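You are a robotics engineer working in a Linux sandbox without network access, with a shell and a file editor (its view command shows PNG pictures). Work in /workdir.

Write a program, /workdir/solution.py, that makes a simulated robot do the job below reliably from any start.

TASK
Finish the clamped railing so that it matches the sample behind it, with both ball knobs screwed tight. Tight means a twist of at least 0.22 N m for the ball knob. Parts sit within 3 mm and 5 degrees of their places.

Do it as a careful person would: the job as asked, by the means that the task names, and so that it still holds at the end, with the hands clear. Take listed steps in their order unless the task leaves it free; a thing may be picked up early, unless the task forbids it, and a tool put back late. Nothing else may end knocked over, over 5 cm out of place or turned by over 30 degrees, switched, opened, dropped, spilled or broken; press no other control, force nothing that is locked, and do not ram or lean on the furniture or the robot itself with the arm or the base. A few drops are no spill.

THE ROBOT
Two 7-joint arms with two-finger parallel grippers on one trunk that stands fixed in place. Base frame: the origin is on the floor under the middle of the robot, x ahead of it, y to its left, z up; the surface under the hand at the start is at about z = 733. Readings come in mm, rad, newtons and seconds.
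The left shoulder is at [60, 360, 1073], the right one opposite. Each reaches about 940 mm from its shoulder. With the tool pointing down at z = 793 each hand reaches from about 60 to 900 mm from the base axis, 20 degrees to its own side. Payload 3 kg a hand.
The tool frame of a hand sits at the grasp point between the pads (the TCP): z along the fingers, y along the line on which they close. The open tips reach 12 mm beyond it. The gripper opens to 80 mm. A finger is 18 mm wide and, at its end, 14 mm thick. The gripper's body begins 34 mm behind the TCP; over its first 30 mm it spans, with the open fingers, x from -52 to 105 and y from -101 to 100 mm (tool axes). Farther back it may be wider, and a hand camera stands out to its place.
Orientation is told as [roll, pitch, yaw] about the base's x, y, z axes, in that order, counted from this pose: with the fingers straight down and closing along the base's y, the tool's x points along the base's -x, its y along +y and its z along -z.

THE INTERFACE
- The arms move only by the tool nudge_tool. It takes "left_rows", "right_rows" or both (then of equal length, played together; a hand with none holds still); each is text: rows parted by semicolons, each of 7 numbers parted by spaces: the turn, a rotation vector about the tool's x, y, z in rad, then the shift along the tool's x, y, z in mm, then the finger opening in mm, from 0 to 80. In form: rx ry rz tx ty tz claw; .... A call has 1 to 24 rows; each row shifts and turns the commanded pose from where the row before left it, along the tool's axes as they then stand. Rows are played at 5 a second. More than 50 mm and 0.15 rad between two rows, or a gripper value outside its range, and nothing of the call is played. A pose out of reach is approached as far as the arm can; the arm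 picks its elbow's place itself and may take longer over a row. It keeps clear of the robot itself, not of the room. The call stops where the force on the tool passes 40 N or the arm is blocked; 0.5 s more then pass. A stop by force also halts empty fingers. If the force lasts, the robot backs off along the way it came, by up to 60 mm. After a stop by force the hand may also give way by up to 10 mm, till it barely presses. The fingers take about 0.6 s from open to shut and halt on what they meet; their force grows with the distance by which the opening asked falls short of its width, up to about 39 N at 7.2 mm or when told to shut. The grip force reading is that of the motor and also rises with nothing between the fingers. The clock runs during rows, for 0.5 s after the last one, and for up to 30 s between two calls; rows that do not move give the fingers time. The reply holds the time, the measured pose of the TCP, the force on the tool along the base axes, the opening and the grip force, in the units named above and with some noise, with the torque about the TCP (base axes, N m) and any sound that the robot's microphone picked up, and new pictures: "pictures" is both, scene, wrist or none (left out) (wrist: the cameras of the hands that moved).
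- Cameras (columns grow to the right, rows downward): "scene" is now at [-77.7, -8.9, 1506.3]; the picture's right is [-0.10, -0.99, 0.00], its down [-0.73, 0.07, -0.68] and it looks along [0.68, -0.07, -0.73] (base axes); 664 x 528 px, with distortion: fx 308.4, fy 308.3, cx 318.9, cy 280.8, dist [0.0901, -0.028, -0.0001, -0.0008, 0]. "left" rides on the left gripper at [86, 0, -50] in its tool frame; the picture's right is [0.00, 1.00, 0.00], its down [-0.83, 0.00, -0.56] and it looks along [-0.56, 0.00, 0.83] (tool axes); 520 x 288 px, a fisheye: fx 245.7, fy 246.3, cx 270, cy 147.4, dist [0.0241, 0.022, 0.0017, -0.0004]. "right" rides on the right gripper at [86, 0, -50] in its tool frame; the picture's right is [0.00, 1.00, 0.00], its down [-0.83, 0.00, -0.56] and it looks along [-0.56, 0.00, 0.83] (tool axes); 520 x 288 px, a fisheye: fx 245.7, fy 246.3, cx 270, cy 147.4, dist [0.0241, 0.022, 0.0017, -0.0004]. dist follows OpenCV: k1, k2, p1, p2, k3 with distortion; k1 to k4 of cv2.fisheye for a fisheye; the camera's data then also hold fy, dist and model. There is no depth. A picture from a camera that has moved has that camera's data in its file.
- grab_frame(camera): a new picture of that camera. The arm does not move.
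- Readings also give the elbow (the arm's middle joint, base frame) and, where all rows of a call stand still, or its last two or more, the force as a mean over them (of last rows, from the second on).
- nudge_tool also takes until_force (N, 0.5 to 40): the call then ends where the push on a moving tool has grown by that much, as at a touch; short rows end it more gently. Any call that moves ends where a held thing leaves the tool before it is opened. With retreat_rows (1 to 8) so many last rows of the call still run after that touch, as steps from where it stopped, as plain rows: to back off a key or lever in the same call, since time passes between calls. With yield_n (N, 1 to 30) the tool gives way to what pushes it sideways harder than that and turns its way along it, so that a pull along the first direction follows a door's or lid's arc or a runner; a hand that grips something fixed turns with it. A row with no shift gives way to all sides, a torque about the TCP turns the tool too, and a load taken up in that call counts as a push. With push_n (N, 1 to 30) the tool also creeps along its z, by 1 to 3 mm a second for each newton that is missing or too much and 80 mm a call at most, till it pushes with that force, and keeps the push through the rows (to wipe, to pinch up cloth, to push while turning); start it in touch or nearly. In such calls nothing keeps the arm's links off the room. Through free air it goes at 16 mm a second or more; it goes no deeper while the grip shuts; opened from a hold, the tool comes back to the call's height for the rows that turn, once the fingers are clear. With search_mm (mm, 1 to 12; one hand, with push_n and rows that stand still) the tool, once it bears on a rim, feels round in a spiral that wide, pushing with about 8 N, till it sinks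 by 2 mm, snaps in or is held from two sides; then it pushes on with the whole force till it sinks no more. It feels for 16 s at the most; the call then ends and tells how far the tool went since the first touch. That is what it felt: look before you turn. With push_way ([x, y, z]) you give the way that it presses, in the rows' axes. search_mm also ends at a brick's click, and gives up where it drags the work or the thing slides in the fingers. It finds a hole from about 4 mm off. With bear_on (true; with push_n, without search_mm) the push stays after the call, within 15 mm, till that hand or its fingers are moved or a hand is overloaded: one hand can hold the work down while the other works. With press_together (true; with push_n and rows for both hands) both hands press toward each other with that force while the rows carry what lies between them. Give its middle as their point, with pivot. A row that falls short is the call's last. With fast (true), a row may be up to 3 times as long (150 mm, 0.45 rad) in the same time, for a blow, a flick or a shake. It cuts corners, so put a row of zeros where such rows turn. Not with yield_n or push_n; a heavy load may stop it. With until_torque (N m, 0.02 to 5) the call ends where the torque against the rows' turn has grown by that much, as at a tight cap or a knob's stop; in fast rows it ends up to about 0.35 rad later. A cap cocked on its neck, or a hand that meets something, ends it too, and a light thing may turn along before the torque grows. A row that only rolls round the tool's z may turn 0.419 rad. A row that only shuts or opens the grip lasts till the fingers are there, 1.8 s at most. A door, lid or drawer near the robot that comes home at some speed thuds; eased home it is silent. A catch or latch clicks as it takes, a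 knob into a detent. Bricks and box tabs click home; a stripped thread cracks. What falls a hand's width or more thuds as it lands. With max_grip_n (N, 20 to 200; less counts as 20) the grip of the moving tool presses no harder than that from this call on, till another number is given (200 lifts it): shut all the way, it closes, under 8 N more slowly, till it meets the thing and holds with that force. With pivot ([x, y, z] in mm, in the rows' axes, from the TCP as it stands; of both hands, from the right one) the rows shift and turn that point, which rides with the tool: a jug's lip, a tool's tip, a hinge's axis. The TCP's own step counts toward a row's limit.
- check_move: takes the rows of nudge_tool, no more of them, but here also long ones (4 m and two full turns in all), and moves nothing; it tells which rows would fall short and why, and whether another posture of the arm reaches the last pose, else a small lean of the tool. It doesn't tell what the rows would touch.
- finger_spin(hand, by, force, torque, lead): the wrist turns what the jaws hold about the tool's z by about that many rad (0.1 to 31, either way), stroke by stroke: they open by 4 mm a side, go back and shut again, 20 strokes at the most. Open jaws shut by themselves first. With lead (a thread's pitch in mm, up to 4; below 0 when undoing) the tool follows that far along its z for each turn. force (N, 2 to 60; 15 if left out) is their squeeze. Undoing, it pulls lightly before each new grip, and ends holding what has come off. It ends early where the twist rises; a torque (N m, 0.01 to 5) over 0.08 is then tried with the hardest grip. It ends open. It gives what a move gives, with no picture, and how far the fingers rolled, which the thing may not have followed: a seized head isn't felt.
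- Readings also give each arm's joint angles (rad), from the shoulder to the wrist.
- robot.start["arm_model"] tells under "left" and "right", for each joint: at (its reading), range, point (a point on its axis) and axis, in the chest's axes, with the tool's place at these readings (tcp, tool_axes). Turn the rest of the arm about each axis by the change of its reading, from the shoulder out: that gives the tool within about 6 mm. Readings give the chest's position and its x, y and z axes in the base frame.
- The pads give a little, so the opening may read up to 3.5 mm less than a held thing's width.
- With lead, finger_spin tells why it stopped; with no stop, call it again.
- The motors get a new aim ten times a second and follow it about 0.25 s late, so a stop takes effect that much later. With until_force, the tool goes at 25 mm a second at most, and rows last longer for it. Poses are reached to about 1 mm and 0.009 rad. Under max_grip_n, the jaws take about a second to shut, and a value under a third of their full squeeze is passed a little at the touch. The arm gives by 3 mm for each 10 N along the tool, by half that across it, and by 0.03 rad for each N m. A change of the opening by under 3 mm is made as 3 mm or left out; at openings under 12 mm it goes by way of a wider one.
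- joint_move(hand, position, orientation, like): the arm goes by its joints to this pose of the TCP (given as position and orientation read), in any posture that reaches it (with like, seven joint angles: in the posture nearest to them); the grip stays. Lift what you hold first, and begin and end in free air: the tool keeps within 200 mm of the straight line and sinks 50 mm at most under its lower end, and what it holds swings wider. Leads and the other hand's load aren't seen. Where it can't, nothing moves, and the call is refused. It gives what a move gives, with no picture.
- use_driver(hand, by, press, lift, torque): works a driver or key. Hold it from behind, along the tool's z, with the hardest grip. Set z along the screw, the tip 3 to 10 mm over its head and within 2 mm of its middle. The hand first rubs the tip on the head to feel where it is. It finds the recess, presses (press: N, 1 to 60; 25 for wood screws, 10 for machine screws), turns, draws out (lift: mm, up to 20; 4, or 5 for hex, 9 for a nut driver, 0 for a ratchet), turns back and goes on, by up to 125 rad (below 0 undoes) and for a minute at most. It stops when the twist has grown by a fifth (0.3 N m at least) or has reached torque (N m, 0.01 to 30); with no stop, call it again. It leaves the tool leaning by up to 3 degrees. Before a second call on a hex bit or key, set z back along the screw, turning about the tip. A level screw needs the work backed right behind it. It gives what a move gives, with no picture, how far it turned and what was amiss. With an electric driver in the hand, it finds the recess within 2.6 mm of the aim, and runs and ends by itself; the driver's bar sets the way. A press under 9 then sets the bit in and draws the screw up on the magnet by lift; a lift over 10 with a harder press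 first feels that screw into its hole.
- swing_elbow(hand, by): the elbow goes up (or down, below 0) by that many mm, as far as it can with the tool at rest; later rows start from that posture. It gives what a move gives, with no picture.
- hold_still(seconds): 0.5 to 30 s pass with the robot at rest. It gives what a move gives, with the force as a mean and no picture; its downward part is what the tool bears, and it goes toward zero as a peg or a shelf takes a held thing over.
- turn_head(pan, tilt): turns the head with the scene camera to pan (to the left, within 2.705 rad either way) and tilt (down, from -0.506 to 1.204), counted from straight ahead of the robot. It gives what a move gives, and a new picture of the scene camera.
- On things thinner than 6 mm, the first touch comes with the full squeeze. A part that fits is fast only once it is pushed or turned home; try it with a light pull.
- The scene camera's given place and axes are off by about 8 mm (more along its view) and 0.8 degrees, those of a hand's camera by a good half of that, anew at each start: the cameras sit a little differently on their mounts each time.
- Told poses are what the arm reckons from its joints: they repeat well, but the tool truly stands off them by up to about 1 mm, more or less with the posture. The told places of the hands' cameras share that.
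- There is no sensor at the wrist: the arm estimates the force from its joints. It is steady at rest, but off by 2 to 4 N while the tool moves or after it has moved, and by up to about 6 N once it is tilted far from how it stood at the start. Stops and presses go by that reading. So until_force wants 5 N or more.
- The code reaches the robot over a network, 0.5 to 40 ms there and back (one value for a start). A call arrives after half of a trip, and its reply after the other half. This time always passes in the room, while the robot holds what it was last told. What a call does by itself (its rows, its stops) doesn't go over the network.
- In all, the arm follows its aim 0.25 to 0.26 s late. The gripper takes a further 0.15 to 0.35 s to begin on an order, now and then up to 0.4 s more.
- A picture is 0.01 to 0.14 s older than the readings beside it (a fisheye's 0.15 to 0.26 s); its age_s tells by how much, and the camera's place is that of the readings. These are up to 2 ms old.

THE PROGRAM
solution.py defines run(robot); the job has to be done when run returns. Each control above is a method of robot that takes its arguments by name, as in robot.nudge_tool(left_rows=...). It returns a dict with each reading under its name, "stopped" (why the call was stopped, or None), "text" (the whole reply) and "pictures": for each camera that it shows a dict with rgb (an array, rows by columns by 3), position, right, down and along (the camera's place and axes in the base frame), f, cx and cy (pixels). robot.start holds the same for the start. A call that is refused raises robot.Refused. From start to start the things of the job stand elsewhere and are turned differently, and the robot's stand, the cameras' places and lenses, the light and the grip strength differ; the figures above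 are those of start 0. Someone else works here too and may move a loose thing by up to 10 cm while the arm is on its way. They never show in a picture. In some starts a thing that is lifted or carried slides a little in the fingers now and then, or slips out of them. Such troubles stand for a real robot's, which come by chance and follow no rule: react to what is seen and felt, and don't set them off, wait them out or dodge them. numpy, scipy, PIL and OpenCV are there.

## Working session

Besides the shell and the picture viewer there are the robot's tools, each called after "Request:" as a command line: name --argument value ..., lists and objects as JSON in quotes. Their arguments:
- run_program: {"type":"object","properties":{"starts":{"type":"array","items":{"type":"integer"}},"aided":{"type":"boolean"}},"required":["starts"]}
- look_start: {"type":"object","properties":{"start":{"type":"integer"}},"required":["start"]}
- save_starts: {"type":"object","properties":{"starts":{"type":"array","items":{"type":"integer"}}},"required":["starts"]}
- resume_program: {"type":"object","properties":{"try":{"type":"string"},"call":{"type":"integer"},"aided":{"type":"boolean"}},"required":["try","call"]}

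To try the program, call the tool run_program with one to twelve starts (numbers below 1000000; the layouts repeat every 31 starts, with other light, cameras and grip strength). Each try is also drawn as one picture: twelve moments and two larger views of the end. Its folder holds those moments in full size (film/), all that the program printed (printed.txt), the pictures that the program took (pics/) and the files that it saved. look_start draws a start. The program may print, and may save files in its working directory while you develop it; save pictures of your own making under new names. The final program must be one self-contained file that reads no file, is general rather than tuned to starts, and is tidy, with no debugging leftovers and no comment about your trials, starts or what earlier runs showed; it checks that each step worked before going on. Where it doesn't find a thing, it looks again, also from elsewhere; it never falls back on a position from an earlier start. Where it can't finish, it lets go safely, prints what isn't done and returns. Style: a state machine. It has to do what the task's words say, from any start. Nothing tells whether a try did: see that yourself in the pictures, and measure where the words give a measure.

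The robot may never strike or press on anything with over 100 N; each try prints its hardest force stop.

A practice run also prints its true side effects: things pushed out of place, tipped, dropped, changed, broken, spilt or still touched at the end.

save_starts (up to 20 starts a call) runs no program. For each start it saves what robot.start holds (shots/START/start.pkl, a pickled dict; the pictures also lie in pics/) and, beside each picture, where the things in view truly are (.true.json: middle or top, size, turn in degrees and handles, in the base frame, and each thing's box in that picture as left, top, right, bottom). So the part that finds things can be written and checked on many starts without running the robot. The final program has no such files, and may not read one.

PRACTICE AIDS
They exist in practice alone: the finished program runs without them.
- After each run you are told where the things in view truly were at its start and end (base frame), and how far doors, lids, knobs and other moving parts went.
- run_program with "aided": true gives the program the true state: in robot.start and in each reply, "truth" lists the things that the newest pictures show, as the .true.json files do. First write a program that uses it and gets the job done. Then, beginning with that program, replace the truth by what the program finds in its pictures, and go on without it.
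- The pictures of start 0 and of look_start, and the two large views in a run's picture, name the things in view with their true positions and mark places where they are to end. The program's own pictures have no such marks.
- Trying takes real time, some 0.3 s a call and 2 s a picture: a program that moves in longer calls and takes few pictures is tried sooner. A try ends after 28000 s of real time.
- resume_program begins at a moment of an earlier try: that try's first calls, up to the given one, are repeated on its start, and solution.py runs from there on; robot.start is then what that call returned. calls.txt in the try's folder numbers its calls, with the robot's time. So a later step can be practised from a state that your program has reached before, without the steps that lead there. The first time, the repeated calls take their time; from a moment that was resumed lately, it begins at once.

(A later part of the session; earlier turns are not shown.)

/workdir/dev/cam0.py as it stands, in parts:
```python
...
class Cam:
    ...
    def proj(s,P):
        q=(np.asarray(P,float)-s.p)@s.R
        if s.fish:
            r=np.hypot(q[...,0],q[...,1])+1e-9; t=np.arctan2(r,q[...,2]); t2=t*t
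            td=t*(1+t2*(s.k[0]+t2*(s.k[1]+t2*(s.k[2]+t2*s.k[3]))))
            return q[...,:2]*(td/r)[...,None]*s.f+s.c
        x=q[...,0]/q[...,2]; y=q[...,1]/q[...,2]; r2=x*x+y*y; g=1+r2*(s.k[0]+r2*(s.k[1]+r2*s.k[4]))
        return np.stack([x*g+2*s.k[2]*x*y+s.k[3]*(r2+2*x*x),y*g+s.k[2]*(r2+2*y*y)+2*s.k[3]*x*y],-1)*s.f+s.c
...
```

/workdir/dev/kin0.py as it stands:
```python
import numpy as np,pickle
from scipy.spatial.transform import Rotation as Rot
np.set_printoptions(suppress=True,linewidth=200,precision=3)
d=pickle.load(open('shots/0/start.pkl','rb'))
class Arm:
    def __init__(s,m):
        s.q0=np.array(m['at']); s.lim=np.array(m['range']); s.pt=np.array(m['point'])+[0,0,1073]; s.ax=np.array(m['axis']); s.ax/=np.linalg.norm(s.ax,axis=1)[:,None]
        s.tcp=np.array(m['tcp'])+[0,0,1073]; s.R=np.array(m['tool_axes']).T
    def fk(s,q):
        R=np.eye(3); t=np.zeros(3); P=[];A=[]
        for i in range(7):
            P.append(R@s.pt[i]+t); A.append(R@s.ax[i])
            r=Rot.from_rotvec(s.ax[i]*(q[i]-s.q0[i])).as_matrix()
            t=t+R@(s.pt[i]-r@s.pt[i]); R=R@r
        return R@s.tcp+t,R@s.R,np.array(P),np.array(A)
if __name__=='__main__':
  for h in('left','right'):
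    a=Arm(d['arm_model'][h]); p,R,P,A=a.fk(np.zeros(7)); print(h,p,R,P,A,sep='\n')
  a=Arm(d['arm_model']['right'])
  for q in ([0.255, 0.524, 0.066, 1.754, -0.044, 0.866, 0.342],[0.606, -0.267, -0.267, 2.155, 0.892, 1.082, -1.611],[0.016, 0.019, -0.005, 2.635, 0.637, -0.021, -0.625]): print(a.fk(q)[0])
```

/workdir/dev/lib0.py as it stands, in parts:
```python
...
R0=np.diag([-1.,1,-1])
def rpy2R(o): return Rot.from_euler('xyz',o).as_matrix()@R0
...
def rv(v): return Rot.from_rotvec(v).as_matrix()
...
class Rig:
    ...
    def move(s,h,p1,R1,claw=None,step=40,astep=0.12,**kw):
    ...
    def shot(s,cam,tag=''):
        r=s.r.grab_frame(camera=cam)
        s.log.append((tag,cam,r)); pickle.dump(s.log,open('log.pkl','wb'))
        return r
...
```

```bash
cd /workdir
cat > dev/t1.py <<'E'
import sys; sys.path.insert(0,'dev')
from kin0 import *
from lib0 import *
def track(a,q,p1,R1,W=np.ones(7),n=30):
    q=np.array(q); p0,R0_,_,_=a.fk(q); w=Rot.from_matrix(R0_.T@R1).as_rotvec()
    for i in range(1,n+1):
        pt=p0+(np.array(p1)-p0)*i/n; Rt=R0_@rv(w*i/n)
        for _ in range(3):
            p,R,P,A=a.fk(q); J=np.vstack([np.cross(A,p-P).T/1000,A.T]); e=np.r_[(pt-p)/1000,Rot.from_matrix(Rt@R.T).as_rotvec()]
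            q=q+W*(J.T@np.linalg.solve((J*W)@J.T+1e-6*np.eye(6),e))
    return q
L=Arm(d['arm_model']['left']); Rr=Arm(d['arm_model']['right'])
seq=[(L,[[0.34, -0.148, 0.084, 2.162, 0.014, 1.126, 0.419],[0.426, -0.147, 0.002, 2.161, 0.0, 1.127, -1.148],[0.319, -0.148, 0.106, 2.162, 0.01, 1.126, 0.426],[0.211, -0.152, 0.208, 2.164, 0.031, 1.124, 1.97],[0.194, -0.286, -0.162, 2.302, -0.044, 1.126, 0.059]]),
(L,[[0.475, 0.016, 0.162, 2.244, -0.007, 0.888, -0.763],[0.515, 0.442, 0.243, 2.11, -0.187, 0.609, -1.269],[0.578, 0.663, 0.166, 2.061, -0.236, 0.429, -1.241],[0.492, 0.34, 0.276, 2.11, -0.138, 0.712, -1.307],[0.087, -0.016, 0.424, 2.436, 1.26, 0.712, -2.068]]),
(Rr,[[-0.017, -0.326, -0.171, 2.339, -0.059, 1.124, -0.155],[0.798, -0.284, -0.349, 2.412, 0.881, 0.826, -1.691],[0.873, -0.11, -0.305, 2.381, 1.073, 0.707, -1.805],[0.66, 0.099, -0.185, 2.086, 0.024, 0.955, 0.468],[0.585, 0.541, -0.227, 1.648, 0.14, 0.969, 0.307]]),
(Rr,[[0.34, 0.136, 0.117, 1.82, -0.017, 1.185, 0.459],[0.162, 0.14, -0.021, 2.171, -0.066, 0.532, 0.195],[0.016, 0.019, -0.005, 2.635, 0.637, -0.021, -0.625],[0.148, 0.22, -0.112, 2.574, 0.079, 0.354, -0.035],[0.199, -0.337, -0.052, 2.354, -0.028, 1.124, 0.162],[0.457, 0.48, 0.183, 1.983, -0.08, 1.084, 0.084],[0.37, 0.136, 0.082, 1.824, -0.012, 1.183, 0.457],[0.422, 0.452, -0.072, 1.726, -0.417, 0.435, 0.703],[0.112, -0.374, -0.216, 2.251, -0.084, 1.248, -0.066]])]
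for a,s in seq:
    for q0,q1 in zip(s,s[1:]):
        p,R,_,_=a.fk(np.array(q1)); print(track(a,q0,p,R)-q1)
E
python3 dev/t1.py
cat dev/lib0.py > solution.py; cat >> solution.py <<'E'
def T(r,keys=('brown','top','ball','teal')):
    for t in r.get('truth',[]):
        if t['name'].split()[0] in keys and t['centre'][2]>900: print('   ',t['name'],t['centre'],t['yaw'],t['tilt'],t['foot_top_z'])
def run(robot):
    g=Rig(robot); g.claw['right']=0
    for x in (300,320,330,340,350,360): print(x+500.7-60,robot.check_move(left_rows=f'0 0 0 {-x} -39 200 80')['text'][:200])
    r=robot.joint_move(hand='left',position=[500,400,1100],orientation=[0,0,0],like=[0,-.35,0,2.35,0,1.1,0]); print(r['left_joint angles'],r['left_position'],r['time_s'],r['stopped'])
    g.last=r
    for off in ((-1,1),(0,1),(-2,1),(-1,2),(-1,3),(-3,1),(-1,-1),(-1,4)):
        g.move('right',[690+off[0],-278+off[1],995],R0)
        g.move('right',[690+off[0],-278+off[1],965],R0,step=2,until_force=6); T(g.shot('right','k'),('ball',))
E
grep -n . runs/007_start0/calls.txt | sed -n 62,68p
```

```text
[ 0.011 -0.    -0.011 -0.    -0.002  0.     0.001]
[ 0.009  0.    -0.009  0.    -0.001 -0.     0.001]
[ 0.009  0.    -0.009  0.    -0.002 -0.     0.001]
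[ 0.012 -0.001 -0.011 -0.    -0.003  0.     0.003]
[ 0.007 -0.001 -0.007  0.     0.005 -0.001 -0.004]
[-0.016  0.002  0.014 -0.001 -0.021  0.002  0.014]
[ 0.02  -0.002 -0.02   0.     0.011 -0.001 -0.007]
[ 0.009  0.    -0.009  0.    -0.    -0.     0.   ]
[ 0.017 -0.002 -0.016  0.001 -0.005 -0.004  0.003]
[ 0.008 -0.    -0.007  0.    -0.001 -0.001  0.   ]
[ 0.029  0.001 -0.029 -0.     0.004  0.    -0.003]
[-0.032 -0.004  0.038  0.001 -0.024 -0.002  0.014]
[ 0.005  0.    -0.005  0.     0.001 -0.    -0.001]
[ 0.009  0.    -0.009 -0.     0.001  0.    -0.001]
[-0.004 -0.     0.003  0.    -0.002 -0.     0.002]
[ 0.014 -0.    -0.013 -0.    -0.005  0.     0.004]
[ 0.007 -0.001 -0.007  0.     0.004 -0.    -0.003]
[ 0.006 -0.    -0.007  0.     0.001 -0.    -0.001]
[ 0.004  0.    -0.005  0.     0.004 -0.001 -0.002]
[-0.02   0.002  0.018  0.     0.007 -0.001 -0.006]
62:62 70.3 s grab_frame
63:63 72.0 s nudge_tool
64:64 72.0 s grab_frame
65:65 72.8 s nudge_tool
66:66 72.8 s grab_frame
67:67 75.0 s nudge_tool
68:68 75.0 s grab_frame
```

Request:
resume_program --try "007_start0" --call 66 --aided true

```text
start 0: the program ran to its end; ended at 97 s after 31 calls; force stops 0; side effects: panjara knob is still touched; picture: runs/010_start0/film.png
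truly, at the start (base frame, mm): brown vase baluster middle [463.0, -63.0, 749.0], turned -34.0 degrees; teal bobbin baluster middle [660.0, -410.0, 828.0], turned -90.0 degrees; brown vase baluster middle [792.0, 26.0, 749.0], turned -166.0 degrees; teal bobbin baluster middle [730.0, -410.0, 828.0], turned -90.0 degrees; brown vase baluster middle [820.0, 231.0, 749.0], turned 36.0 degrees; top rail middle [555.0, -91.0, 746.0], turned -84.0 degrees; ball knob middle [497.0, -349.0, 757.0], turned -84.0 degrees; ball knob middle [645.0, -516.0, 757.0], turned -97.0 degrees
truly, at the end (base frame, mm): brown vase baluster middle [690.0, -101.0, 844.0], turned -81.0 degrees; teal bobbin baluster middle [660.0, -410.0, 828.0], turned -90.0 degrees; brown vase baluster middle [792.0, 26.0, 749.0], turned -166.0 degrees; teal bobbin baluster middle [730.0, -410.0, 828.0], turned -90.0 degrees; brown vase baluster middle [820.0, 231.0, 749.0], turned 36.0 degrees; top rail middle [690.0, -100.0, 932.0], turned -90.0 degrees; ball knob middle [690.0, -275.0, 981.0], turned -83.0 degrees; ball knob middle [645.0, -516.0, 757.0], turned -97.0 degrees; finished railing sample middle [938.0, -130.0, 892.0], turned -102.0 degrees
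ch as was asked; the commanded pose now lies on the row's line, as far along as the tool got
right at [ 689.1 -275.9  987.8] err [ 0.1  0.1 22.8] [ 0.    -0.002  0.   ] q [0.326, 0.347, -0.213, 1.829, 0.087, 0.976, 0.077] F [-2.2, 0.7, 0.2] w 38.4 t 85.8
    ball knob [690.0, -276.0, 983.0] -83.0 0 [960.0, 1007.0]
right at [ 689.1 -274.5  995.4] err [0.1 0.5 0.4] [0. 0. 0.] q [0.328, 0.339, -0.213, 1.82, 0.084, 0.991, 0.08] F [0.4, 0.6, -0.4] w 38.4 t 86.5
STOP stopped in row 8 (right hand): the force on the tool changed by as much as was asked; the commanded pose now lies on the row's line, as far along as the tool got
right at [ 689.7 -274.2  985.2] err [ 0.7  0.8 20.2] [ 0.    -0.002  0.   ] q [0.326, 0.353, -0.209, 1.829, 0.087, 0.97, 0.079] F [-0.6, 0.7, 0.5] w 38.4 t 88.7
    ball knob [691.0, -275.0, 981.0] -83.0 0 [957.0, 1005.0]
right at [ 686.2 -277.7  994.2] err [-0.8 -0.7 -0.8] [-0.002  0.007 -0.   ] q [0.326, 0.326, -0.213, 1.845, 0.08, 0.972, 0.079] F [-0.5, -0.8, -1.1] w 38.4 t 89.4
STOP stopped in row 8 (right hand): the force on the tool changed by as much as was asked; the commanded pose now lies on the row's line, as far along as the tool got
right at [ 686.2 -277.7  985.1] err [-0.8 -0.7 20.1] [0.005 0.006 0.   ] q [0.321, 0.339, -0.209, 1.85, 0.089, 0.956, 0.072] F [-0.6, 1.0, -1.5] w 38.4 t 91.6
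    ball knob [687.0, -278.0, 981.0] -83.0 0 [957.0, 1005.0]
right at [ 689.2 -279.3  995.3] err [ 0.2 -0.3  0.3] [-0.002 -0.006  0.   ] q [0.319, 0.339, -0.211, 1.82, 0.08, 0.997, 0.075] F [-1.5, 1.0, -3.4] w 38.4 t 92.3
STOP stopped in row 8 (right hand): the force on the tool changed by as much as was asked; the commanded pose now lies on the row's line, as far along as the tool got
right at [ 689.3 -278.3  983.6] err [ 0.3  0.7 18.6] [-0.002 -0.006  0.   ] q [0.318, 0.354, -0.208, 1.829, 0.084, 0.972, 0.075] F [-0.9, -0.6, 0.3] w 38.4 t 94.5
    ball knob [690.0, -279.0, 979.0] -83.0 0 [955.0, 1003.0]
right at [ 688.6 -274.2  995.1] err [-0.4 -0.2  0.1] [0.005 0.003 0.002] q [0.321, 0.335, -0.206, 1.829, 0.086, 0.983, 0.079] F [-0.8, -1.6, -3.3] w 38.4 t 95.2
STOP stopped in row 7 (right hand): the force on the tool changed by as much as was asked; the commanded pose now lies on the row's line, as far along as the tool got
right at [ 688.8 -274.1  985.2] err [-0.2 -0.1 20.2] [0.005 0.003 0.   ] q [0.319, 0.347, -0.202, 1.838, 0.089, 0.96, 0.077] F [-0.5, -0.4, 1.8] w 38.4 t 97.2
    ball knob [690.0, -275.0, 981.0] -83.0 0 [957.0, 1005.0]
```

```bash
cd /workdir; cat runs/010_start0/printed.txt | grep -v STOP | cut -c1-200 | head -12
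```

```text
740.7 every row is in reach
760.7 every row is in reach
770.7 every row is in reach
780.7 every row is in reach
790.7 every row is in reach
800.7 every row is in reach
[-0.035, -0.344, -0.054, 2.36, -0.016, 1.126, -0.073] [499.6, 399.9, 1100.2] 74.9 None
right at [ 689.2 -277.1  994.7] err [ 0.2 -0.1 -0.3] [ 0.    -0.002  0.   ] q [0.332, 0.34, -0.222, 1.822, 0.087, 0.99, 0.075] F [-0.5, -1.1, -1.6] w 38.4 t 75.6
right at [ 689.6 -277.2  983.9] err [ 0.6 -0.2 18.9] [0.    0.002 0.   ] q [0.33, 0.353, -0.218, 1.833, 0.091, 0.965, 0.072] F [-1.2, -0.6, -1.5] w 38.4 t 77.8
    ball knob [691.0, -278.0, 980.0] -83.0 0 [956.0, 1004.0]
right at [ 689.1 -276.1  994.4] err [-0.9  0.9 -0.6] [ 0.    -0.002  0.   ] q [0.332, 0.34, -0.22, 1.822, 0.086, 0.99, 0.077] F [-0.6, -0.9, -1.2] w 38.4 t 78.5
right at [ 690.2 -277.   984.1] err [ 0.2  0.  19.1] [ 0.    -0.002  0.   ] q [0.328, 0.354, -0.216, 1.827, 0.089, 0.969, 0.073] F [-0.4, 1.0, -0.3] w 38.4 t 80.6
```

```bash
cd /workdir; cat runs/010_start0/printed.txt | grep -v STOP | cut -c1-70 | tail -24 | awk 'NR%3!=1'
```

```text
right at [ 689.6 -277.2  983.9] err [ 0.6 -0.2 18.9] [0.    0.002 0.  
    ball knob [691.0, -278.0, 980.0] -83.0 0 [956.0, 1004.0]
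right at [ 690.2 -277.   984.1] err [ 0.2  0.  19.1] [ 0.    -0.002  0
    ball knob [691.0, -277.0, 980.0] -83.0 0 [956.0, 1004.0]
right at [ 688.  -277.2  983.7] err [ 0.  -0.2 18.7] [0. 0. 0.] q [0.3
    ball knob [689.0, -278.0, 979.0] -83.0 0 [955.0, 1003.0]
right at [ 689.1 -275.9  987.8] err [ 0.1  0.1 22.8] [ 0.    -0.002  0
    ball knob [690.0, -276.0, 983.0] -83.0 0 [960.0, 1007.0]
right at [ 689.7 -274.2  985.2] err [ 0.7  0.8 20.2] [ 0.    -0.002  0
    ball knob [691.0, -275.0, 981.0] -83.0 0 [957.0, 1005.0]
right at [ 686.2 -277.7  985.1] err [-0.8 -0.7 20.1] [0.005 0.006 0.  
    ball knob [687.0, -278.0, 981.0] -83.0 0 [957.0, 1005.0]
right at [ 689.3 -278.3  983.6] err [ 0.3  0.7 18.6] [-0.002 -0.006  0
    ball knob [690.0, -279.0, 979.0] -83.0 0 [955.0, 1003.0]
right at [ 688.8 -274.1  985.2] err [-0.2 -0.1 20.2] [0.005 0.003 0.  
    ball knob [690.0, -275.0, 981.0] -83.0 0 [957.0, 1005.0]
```

```bash
cd /workdir
cat dev/lib0.py > solution.py; cat >> solution.py <<'E'
def T(r,keys=('brown','top','ball','teal')):
    for t in r.get('truth',[]):
        if t['name'].split()[0] in keys and t['centre'][2]>900: print('   ',t['name'],t['centre'],t['yaw'],t['tilt'],t['foot_top_z'])
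def run(robot):
    g=Rig(robot); g.claw['right']=0
    def short(r): g.last=r; print([l for l in r['text'].split('\n') if not l.startswith(('left','chest','head','right_el','right_j','right jo','right_gr'))]); T(g.shot('right','k'))
    short(robot.nudge_tool(right_rows='0 0 0 0 0 0 0;0 0 0 0 0 0 0',push_n=10,search_mm=5))
    short(robot.nudge_tool(right_rows=';'.join(['0 0 -0.3 0 0 0 0']*7),push_n=6))
    short(robot.nudge_tool(right_rows=';'.join(['0 0 0.3 0 0 0 0']*7),push_n=6))
    short(robot.nudge_tool(right_rows=';'.join(['0 0 0.3 0 0 0 0']*7),push_n=6))
    short(robot.nudge_tool(right_rows=';'.join(['0 0 0 0 0 -1 0']*6),until_force=9))
E
```

```text
(no output)
```

Request:
resume_program --try "010_start0" --call 97 --aided true

```text
start 0: the program ran to its end; ended at 112 s after 10 calls; force stops 0; side effects: panjara knob is still touched; picture: runs/011_start0/film.png
truly, at the start (base frame, mm): brown vase baluster middle [463.0, -63.0, 749.0], turned -34.0 degrees; teal bobbin baluster middle [660.0, -410.0, 828.0], turned -90.0 degrees; brown vase baluster middle [792.0, 26.0, 749.0], turned -166.0 degrees; teal bobbin baluster middle [730.0, -410.0, 828.0], turned -90.0 degrees; brown vase baluster middle [820.0, 231.0, 749.0], turned 36.0 degrees; top rail middle [555.0, -91.0, 746.0], turned -84.0 degrees; ball knob middle [497.0, -349.0, 757.0], turned -84.0 degrees; ball knob middle [645.0, -516.0, 757.0], turned -97.0 degrees
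truly, at the end (base frame, mm): brown vase baluster middle [690.0, -101.0, 844.0], turned -81.0 degrees; teal bobbin baluster middle [660.0, -410.0, 828.0], turned -90.0 degrees; brown vase baluster middle [792.0, 26.0, 749.0], turned -166.0 degrees; teal bobbin baluster middle [730.0, -410.0, 828.0], turned -90.0 degrees; brown vase baluster middle [820.0, 231.0, 749.0], turned 36.0 degrees; top rail middle [690.0, -100.0, 932.0], turned -90.0 degrees; ball knob middle [690.0, -278.0, 976.0], turned 41.0 degrees; ball knob middle [645.0, -516.0, 757.0], turned -97.0 degrees; finished railing sample middle [938.0, -130.0, 892.0], turned -102.0 degrees
['time_s: 104.0', 'right_position: [689.0, -277.4, 980.7]', 'right_orientation: [0.003, -0.002, -0.002]', 'right_contact_force: [-0.9, 1.2, 1.1]', 'right_mean force: [-1.72, -0.18, 8.1]', 'right_wrist_torque: [-0.14, -0.2, -0.12]', 'the right tool went since the first touch: [0.3, -3.3, -4.6]', 'stopped in row 2 (right hand): it sank and bears again, or is held from two sides; the commanded pose is now the measured one']
    top rail [690.0, -100.0, 932.0] -90.0 0 [919.0, 945.0]
    ball knob [690.0, -278.0, 976.0] -83.0 0 [952.0, 1000.0]
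['time_s: 105.9', 'right_position: [689.4, -275.5, 977.9]', 'right_orientation: [-0.009, -0.002, 2.075]', 'right_contact_force: [-0.9, 3.4, 3.9]', 'right_wrist_torque: [-0.16, -0.12, -0.81]']
    top rail [690.0, -100.0, 932.0] -90.0 0 [919.0, 945.0]
    ball knob [690.0, -278.0, 976.0] -80.0 0 [952.0, 1000.0]
['time_s: 108.0', 'right_position: [692.7, -277.3, 977.5]', 'right_orientation: [-0.006, -0.007, 0.005]', 'right_contact_force: [6.0, -0.1, 5.4]', 'right_wrist_torque: [-0.38, -0.14, -0.16]']
    top rail [690.0, -100.0, 932.0] -90.0 0 [919.0, 945.0]
    ball knob [690.0, -278.0, 976.0] 161.0 0 [952.0, 1000.0]
['time_s: 110.0', 'right_position: [689.4, -279.5, 977.2]', 'right_orientation: [0.0, 0.0, -2.095]', 'right_contact_force: [-4.3, -2.2, 5.9]', 'right_wrist_torque: [-0.18, 0.05, -0.14]']
    top rail [690.0, -100.0, 932.0] -90.0 0 [919.0, 945.0]
    ball knob [690.0, -278.0, 976.0] 41.0 0 [952.0, 1000.0]
['time_s: 111.7', 'right_position: [689.4, -279.4, 977.3]', 'right_orientation: [0.0, -0.002, -2.098]', 'right_contact_force: [-0.2, -2.7, -5.6]', 'right_wrist_torque: [0.07, -0.07, -0.15]']
    top rail [690.0, -100.0, 932.0] -90.0 0 [919.0, 945.0]
    ball knob [690.0, -278.0, 976.0] 41.0 0 [952.0, 1000.0]
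```

```bash
cd /workdir
cat > dev/col.py <<'E'
import sys; sys.path.insert(0,'dev')
from cam0 import *
import json,glob
np.set_printoptions(suppress=True,linewidth=200,precision=2)
def ch(c): c=np.log(np.asarray(c,float)+4); return np.stack([c[...,0]-c[...,1],c[...,1]-c[...,2]],-1)
def samp(c,P):
    uv=c.proj(P); ok=(uv[:,0]>0)&(uv[:,1]>0)&(uv[:,0]<c.rgb.shape[1]-1)&(uv[:,1]<c.rgb.shape[0]-1); uv=np.rint(uv[ok]).astype(int); return c.rgb[uv[:,1],uv[:,0]]
rng=np.random.default_rng(0)
for s in range(31):
    d=pickle.load(open(f'shots/{s}/start.pkl','rb')); T=json.load(open(f'shots/{s}/pics/000_scene.true.json'))['things']
    rail=[t for t in T if t['name']=='top rail'][0]; a=np.radians(rail['yaw']); out=f'{s:2d}'
    for k in('scene','left','right'):
        c=Cam(d['pictures'][k]); P=np.c_[rng.uniform(400,850,2000),rng.uniform(-400,400,2000),np.full(2000,733)]
        tb=np.median(samp(c,P),0)
        Q=np.array(rail['centre'])+np.linspace(-150,150,100)[:,None]*[np.cos(a),np.sin(a),0]+[0,0,8]
        b=samp(c,Q); b=np.median(b,0) if len(b) else tb
        out+=f' | {tb.astype(int)} {ch(tb)} br {ch(b)-ch(tb)} {b.mean()/tb.mean():.2f}'
    if s%2: print(out)
for f in sorted(glob.glob('runs/00[46]_start0/pics/*right.json')):
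    p=json.load(open(f)); p['rgb']=cv2.imread(f[:-4]+'png')[...,::-1]; c=Cam(p); x=samp(c,np.c_[rng.uniform(400,850,3000),rng.uniform(-500,500,3000),np.full(3000,733)])
    if len(x): tb=np.median(x,0); print(f[-22:],tb,ch(tb),c.rgb.mean().round())
E
python3 dev/col.py
```

```text
 1 | [121 114 103] [0.06 0.09] br [0.33 0.21] 0.54 | [156 148 132] [0.05 0.11] br [0.29 0.13] 0.55 | [112 110 101] [0.02 0.08] br [0.31 0.16] 0.51
 3 | [129 128 125] [0.01 0.02] br [0.34 0.21] 0.50 | [134 135 131] [-0.01  0.03] br [0.34 0.21] 0.52 | [140 134 127] [0.04 0.05] br [0.34 0.18] 0.51
 5 | [145 147 144] [-0.01  0.02] br [0.34 0.24] 0.49 | [207 199 191] [0.04 0.04] br [0.33 0.25] 0.51 | [137 135 128] [0.01 0.05] br [0.3  0.14] 0.51
 7 | [133 131 125] [0.01 0.05] br [0.34 0.22] 0.56 | [136 130 120] [0.04 0.08] br [0.29 0.13] 0.63 | [114 104  93] [0.09 0.11] br [0.34 0.15] 0.58
 9 | [132 129 125] [0.02 0.03] br [0.33 0.24] 0.53 | [157 155 150] [0.01 0.03] br [0.33 0.2 ] 0.56 | [126 121 117] [0.04 0.03] br [0.32 0.13] 0.52
11 | [122 111 101] [0.09 0.09] br [0.29 0.2 ] 0.56 | [140 141 134] [-0.01  0.05] br [0.3  0.16] 0.54 | [115 105  91] [0.09 0.14] br [0.26 0.1 ] 0.68
13 | [154 115  89] [0.28 0.25] br [0.35 0.31] 0.49 | [115 109  99] [0.05 0.09] br [0.27 0.12] 0.59 | [101 100  91] [0.01 0.09] br [0.32 0.19] 0.56
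15 | [122 118 114] [0.03 0.03] br [0.36 0.2 ] 0.51 | [122 118 114] [0.04 0.03] br [0.25 0.07] 0.70 | [119 117 112] [0.02 0.04] br [0.26 0.07] 0.56
17 | [130 115 100] [0.12 0.13] br [0.33 0.21] 0.55 | [117 105  90] [0.1  0.15] br [0.28 0.15] 0.56 | [117 107  95] [0.08 0.12] br [0.32 0.19] 0.56
19 | [199 169 143] [0.16 0.16] br [0.05 0.01] 0.87 | [146 133 117] [0.09 0.12] br [0.28 0.09] 0.60 | [154 138 122] [0.11 0.12] br [0.3  0.13] 0.55
21 | [137 126 107] [0.08 0.16] br [0.32 0.22] 0.54 | [159 148 122] [0.07 0.19] br [0.34 0.19] 0.52 | [139 133 115] [0.04 0.14] br [0.32 0.22] 0.48
23 | [130 132 124] [-0.01  0.06] br [0.31 0.21] 0.58 | [144 144 132] [0.   0.08] br [0.34 0.18] 0.49 | [115 114 109] [0.01 0.04] br [0.31 0.17] 0.59
25 | [137 128 118] [0.07 0.08] br [0.36 0.23] 0.46 | [134 125 115] [0.07 0.08] br [0.32 0.2 ] 0.46 | [127 119 108] [0.06 0.09] br [0.35 0.25] 0.49
27 | [155 151 140] [0.03 0.07] br [0.32 0.19] 0.52 | [129 124 111] [0.04 0.11] br [0.3  0.17] 0.59 | [128 118 106] [0.08 0.1 ] br [0.28 0.18] 0.55
29 | [140 135 128] [0.04 0.05] br [0.34 0.19] 0.50 | [136 130 119] [0.05 0.09] br [0.25 0.09] 0.58 | [127 123 114] [0.03 0.07] br [0.32 0.17] 0.48
t0/pics/000_right.json [130. 131. 125.] [-0.01  0.05] 119.0
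t0/pics/005_right.json [133. 134. 126.] [-0.01  0.06] 115.0
t0/pics/008_right.json [105.  87.  74.] [0.18 0.15] 109.0
t0/pics/011_right.json [99. 86. 80.] [0.13 0.07] 118.0
t0/pics/014_right.json [100.  94.  91.] [0.06 0.03] 127.0
t0/pics/016_right.json [121.5 121.  116. ] [0.   0.04] 138.0
t0/pics/020_right.json [133. 136. 130.] [-0.02  0.04] 136.0
t0/pics/023_right.json [138.5 139.  131.5] [-0.    0.05] 124.0
t0/pics/000_right.json [131. 131. 126.] [0.   0.04] 119.0
t0/pics/016_right.json [152. 153. 147.] [-0.01  0.04] 134.0
t0/pics/019_right.json [170. 173. 167.] [-0.02  0.03] 143.0
t0/pics/021_right.json [155. 157. 151.] [-0.01  0.04] 133.0
t0/pics/025_right.json [159. 163. 156.] [-0.02  0.04] 137.0
t0/pics/030_right.json [137. 136. 129.] [0.01 0.05] 123.0
t0/pics/032_right.json [123. 110.  98.] [0.11 0.11] 121.0
t0/pics/034_right.json [97. 85. 77.] [0.13 0.09] 99.0
t0/pics/038_right.json [129. 127. 114.] [0.02 0.1 ] 118.0
```

```bash
cd /workdir; cat > dev/col2.py <<'E'
import sys; sys.path.insert(0,'dev')
from cam0 import *
def ch(c): c=np.log(np.asarray(c,float)+4); return np.stack([c[...,0]-c[...,1],c[...,1]-c[...,2]],-1)
fs=['runs/004_start0/pics/005_right.png','runs/004_start0/pics/011_right.png','runs/004_start0/pics/020_right.png','runs/006_start0/pics/032_right.png','shots/15/pics/000_right.png','shots/11/pics/000_right.png','runs/006_start0/pics/016_right.png']
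rows=[]
for f in fs:
    im=cv2.imread(f)[::-1,::-1,::-1].copy(); c=ch(cv2.GaussianBlur(im.astype(np.float32),(0,0),0.7))
    t=np.array([0,0.05]) if 'runs' in f else (np.array([.02,.04]) if '15' in f else np.array([.09,.14]))
    c=c-t
    H=np.zeros((288,400,3),np.uint8); ix=np.clip((c[...,0]*300+180).astype(int),0,399); iy=np.clip((230-c[...,1]*300).astype(int),0,287); H[iy,ix]=np.clip(im*1.5,0,255)
    for v in np.arange(-.6,.7,.1): cv2.line(H,(int(v*300+180),280),(int(v*300+180),287),(255,255,255)); cv2.line(H,(0,int(230-v*300)),(6,int(230-v*300)),(255,255,255))
    cv2.line(H,(180,0),(180,287),(90,0,90)); cv2.line(H,(0,230),(399,230),(90,0,90))
    A=cv2.applyColorMap(np.clip(c[...,0]*500,0,255).astype(np.uint8),cv2.COLORMAP_JET)[...,::-1]
    B=cv2.applyColorMap(np.clip((c[...,1]-c[...,0])*600+128,0,255).astype(np.uint8),cv2.COLORMAP_JET)[...,::-1]
    rows.append(np.hstack([im,H,A,B]))
cv2.imwrite('dev/a.png',np.vstack(rows)[...,::-1])
E
python3 dev/col2.py
```

```text
(no output)
```

View /workdir/dev/a.png

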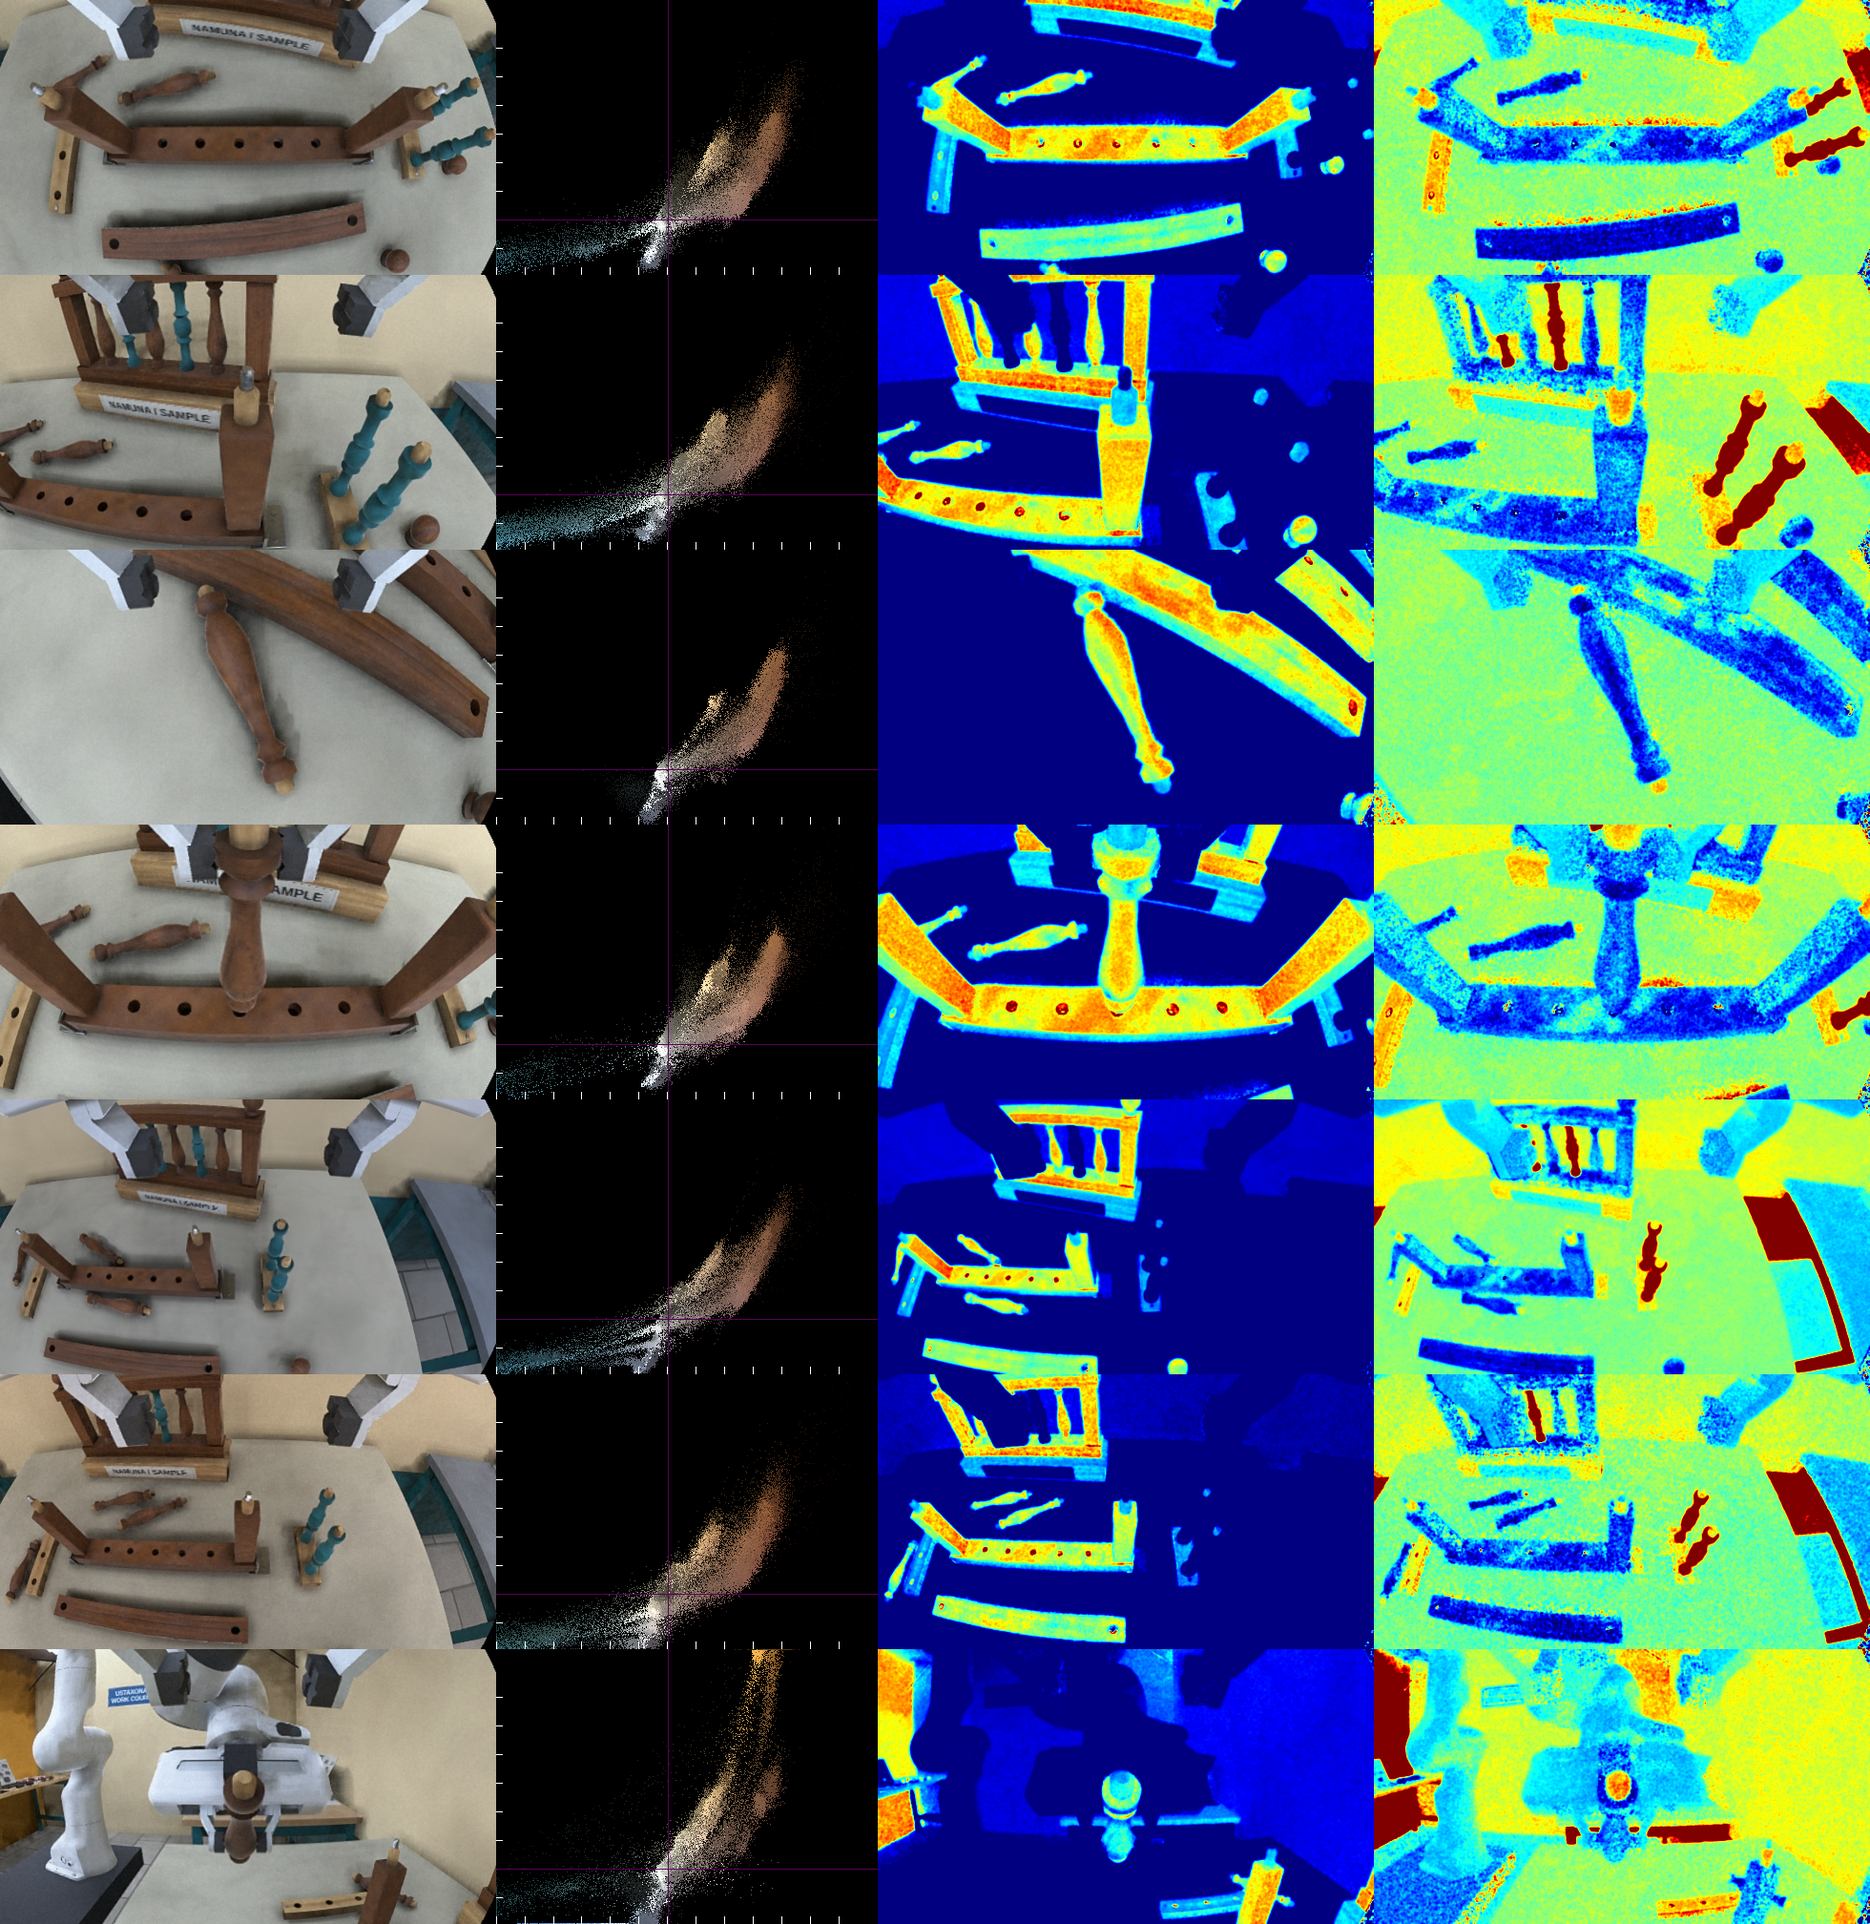

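```bash
cd /workdir
cat > dev/t2.py <<'E'
import sys; sys.path.insert(0,'dev')
from lib0 import *
np.set_printoptions(suppress=True,linewidth=200,precision=4)
def show(r,c):
    p=r['pictures'][c]; R=rpy2R(r[c+'_orientation']); t=np.array(r[c+'_position']); Rc=np.array([p['right'],p['down'],p['along']]).T
    print(c,(R.T@(p['position']-t)).round(1),R.T@Rc[:,2],R.T@Rc[:,0],p['f'],p['cx'],p['cy'],p['rgb'].shape)
for t,c,r in pickle.load(open('runs/006_start0/log.pkl','rb')):
    if c!='scene': show(r,c)
for s in range(1,5):
    r=pickle.load(open(f'shots/{s}/start.pkl','rb')); show(r,'left'); show(r,'right')
for s in range(0,31,3):
    r=pickle.load(open(f'shots/{s}/start.pkl','rb')); p=r['pictures']['scene']; print(s,p['position'],p['f'],p['rgb'].shape,r['head pan, tilt'],r['left_position'],r['right_position'],r['chest position'],r['left_gripper_width'],np.round(r['arm_model']['left']['point'][0]))
E
python3 dev/t2.py
```

```text
Traceback (most recent call last):
  File "/workdir/dev/t2.py", line 8, in <module>
    if c!='scene': show(r,c)
                   ~~~~^^^^^
  File "/workdir/dev/t2.py", line 5, in show
    p=r['pictures'][c]; R=rpy2R(r[c+'_orientation']); t=np.array(r[c+'_position']); Rc=np.array([p['right'],p['down'],p['along']]).T
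                                ~^^^^^^^^^^^^^^^^^^
KeyError: 'left_orientation'
```

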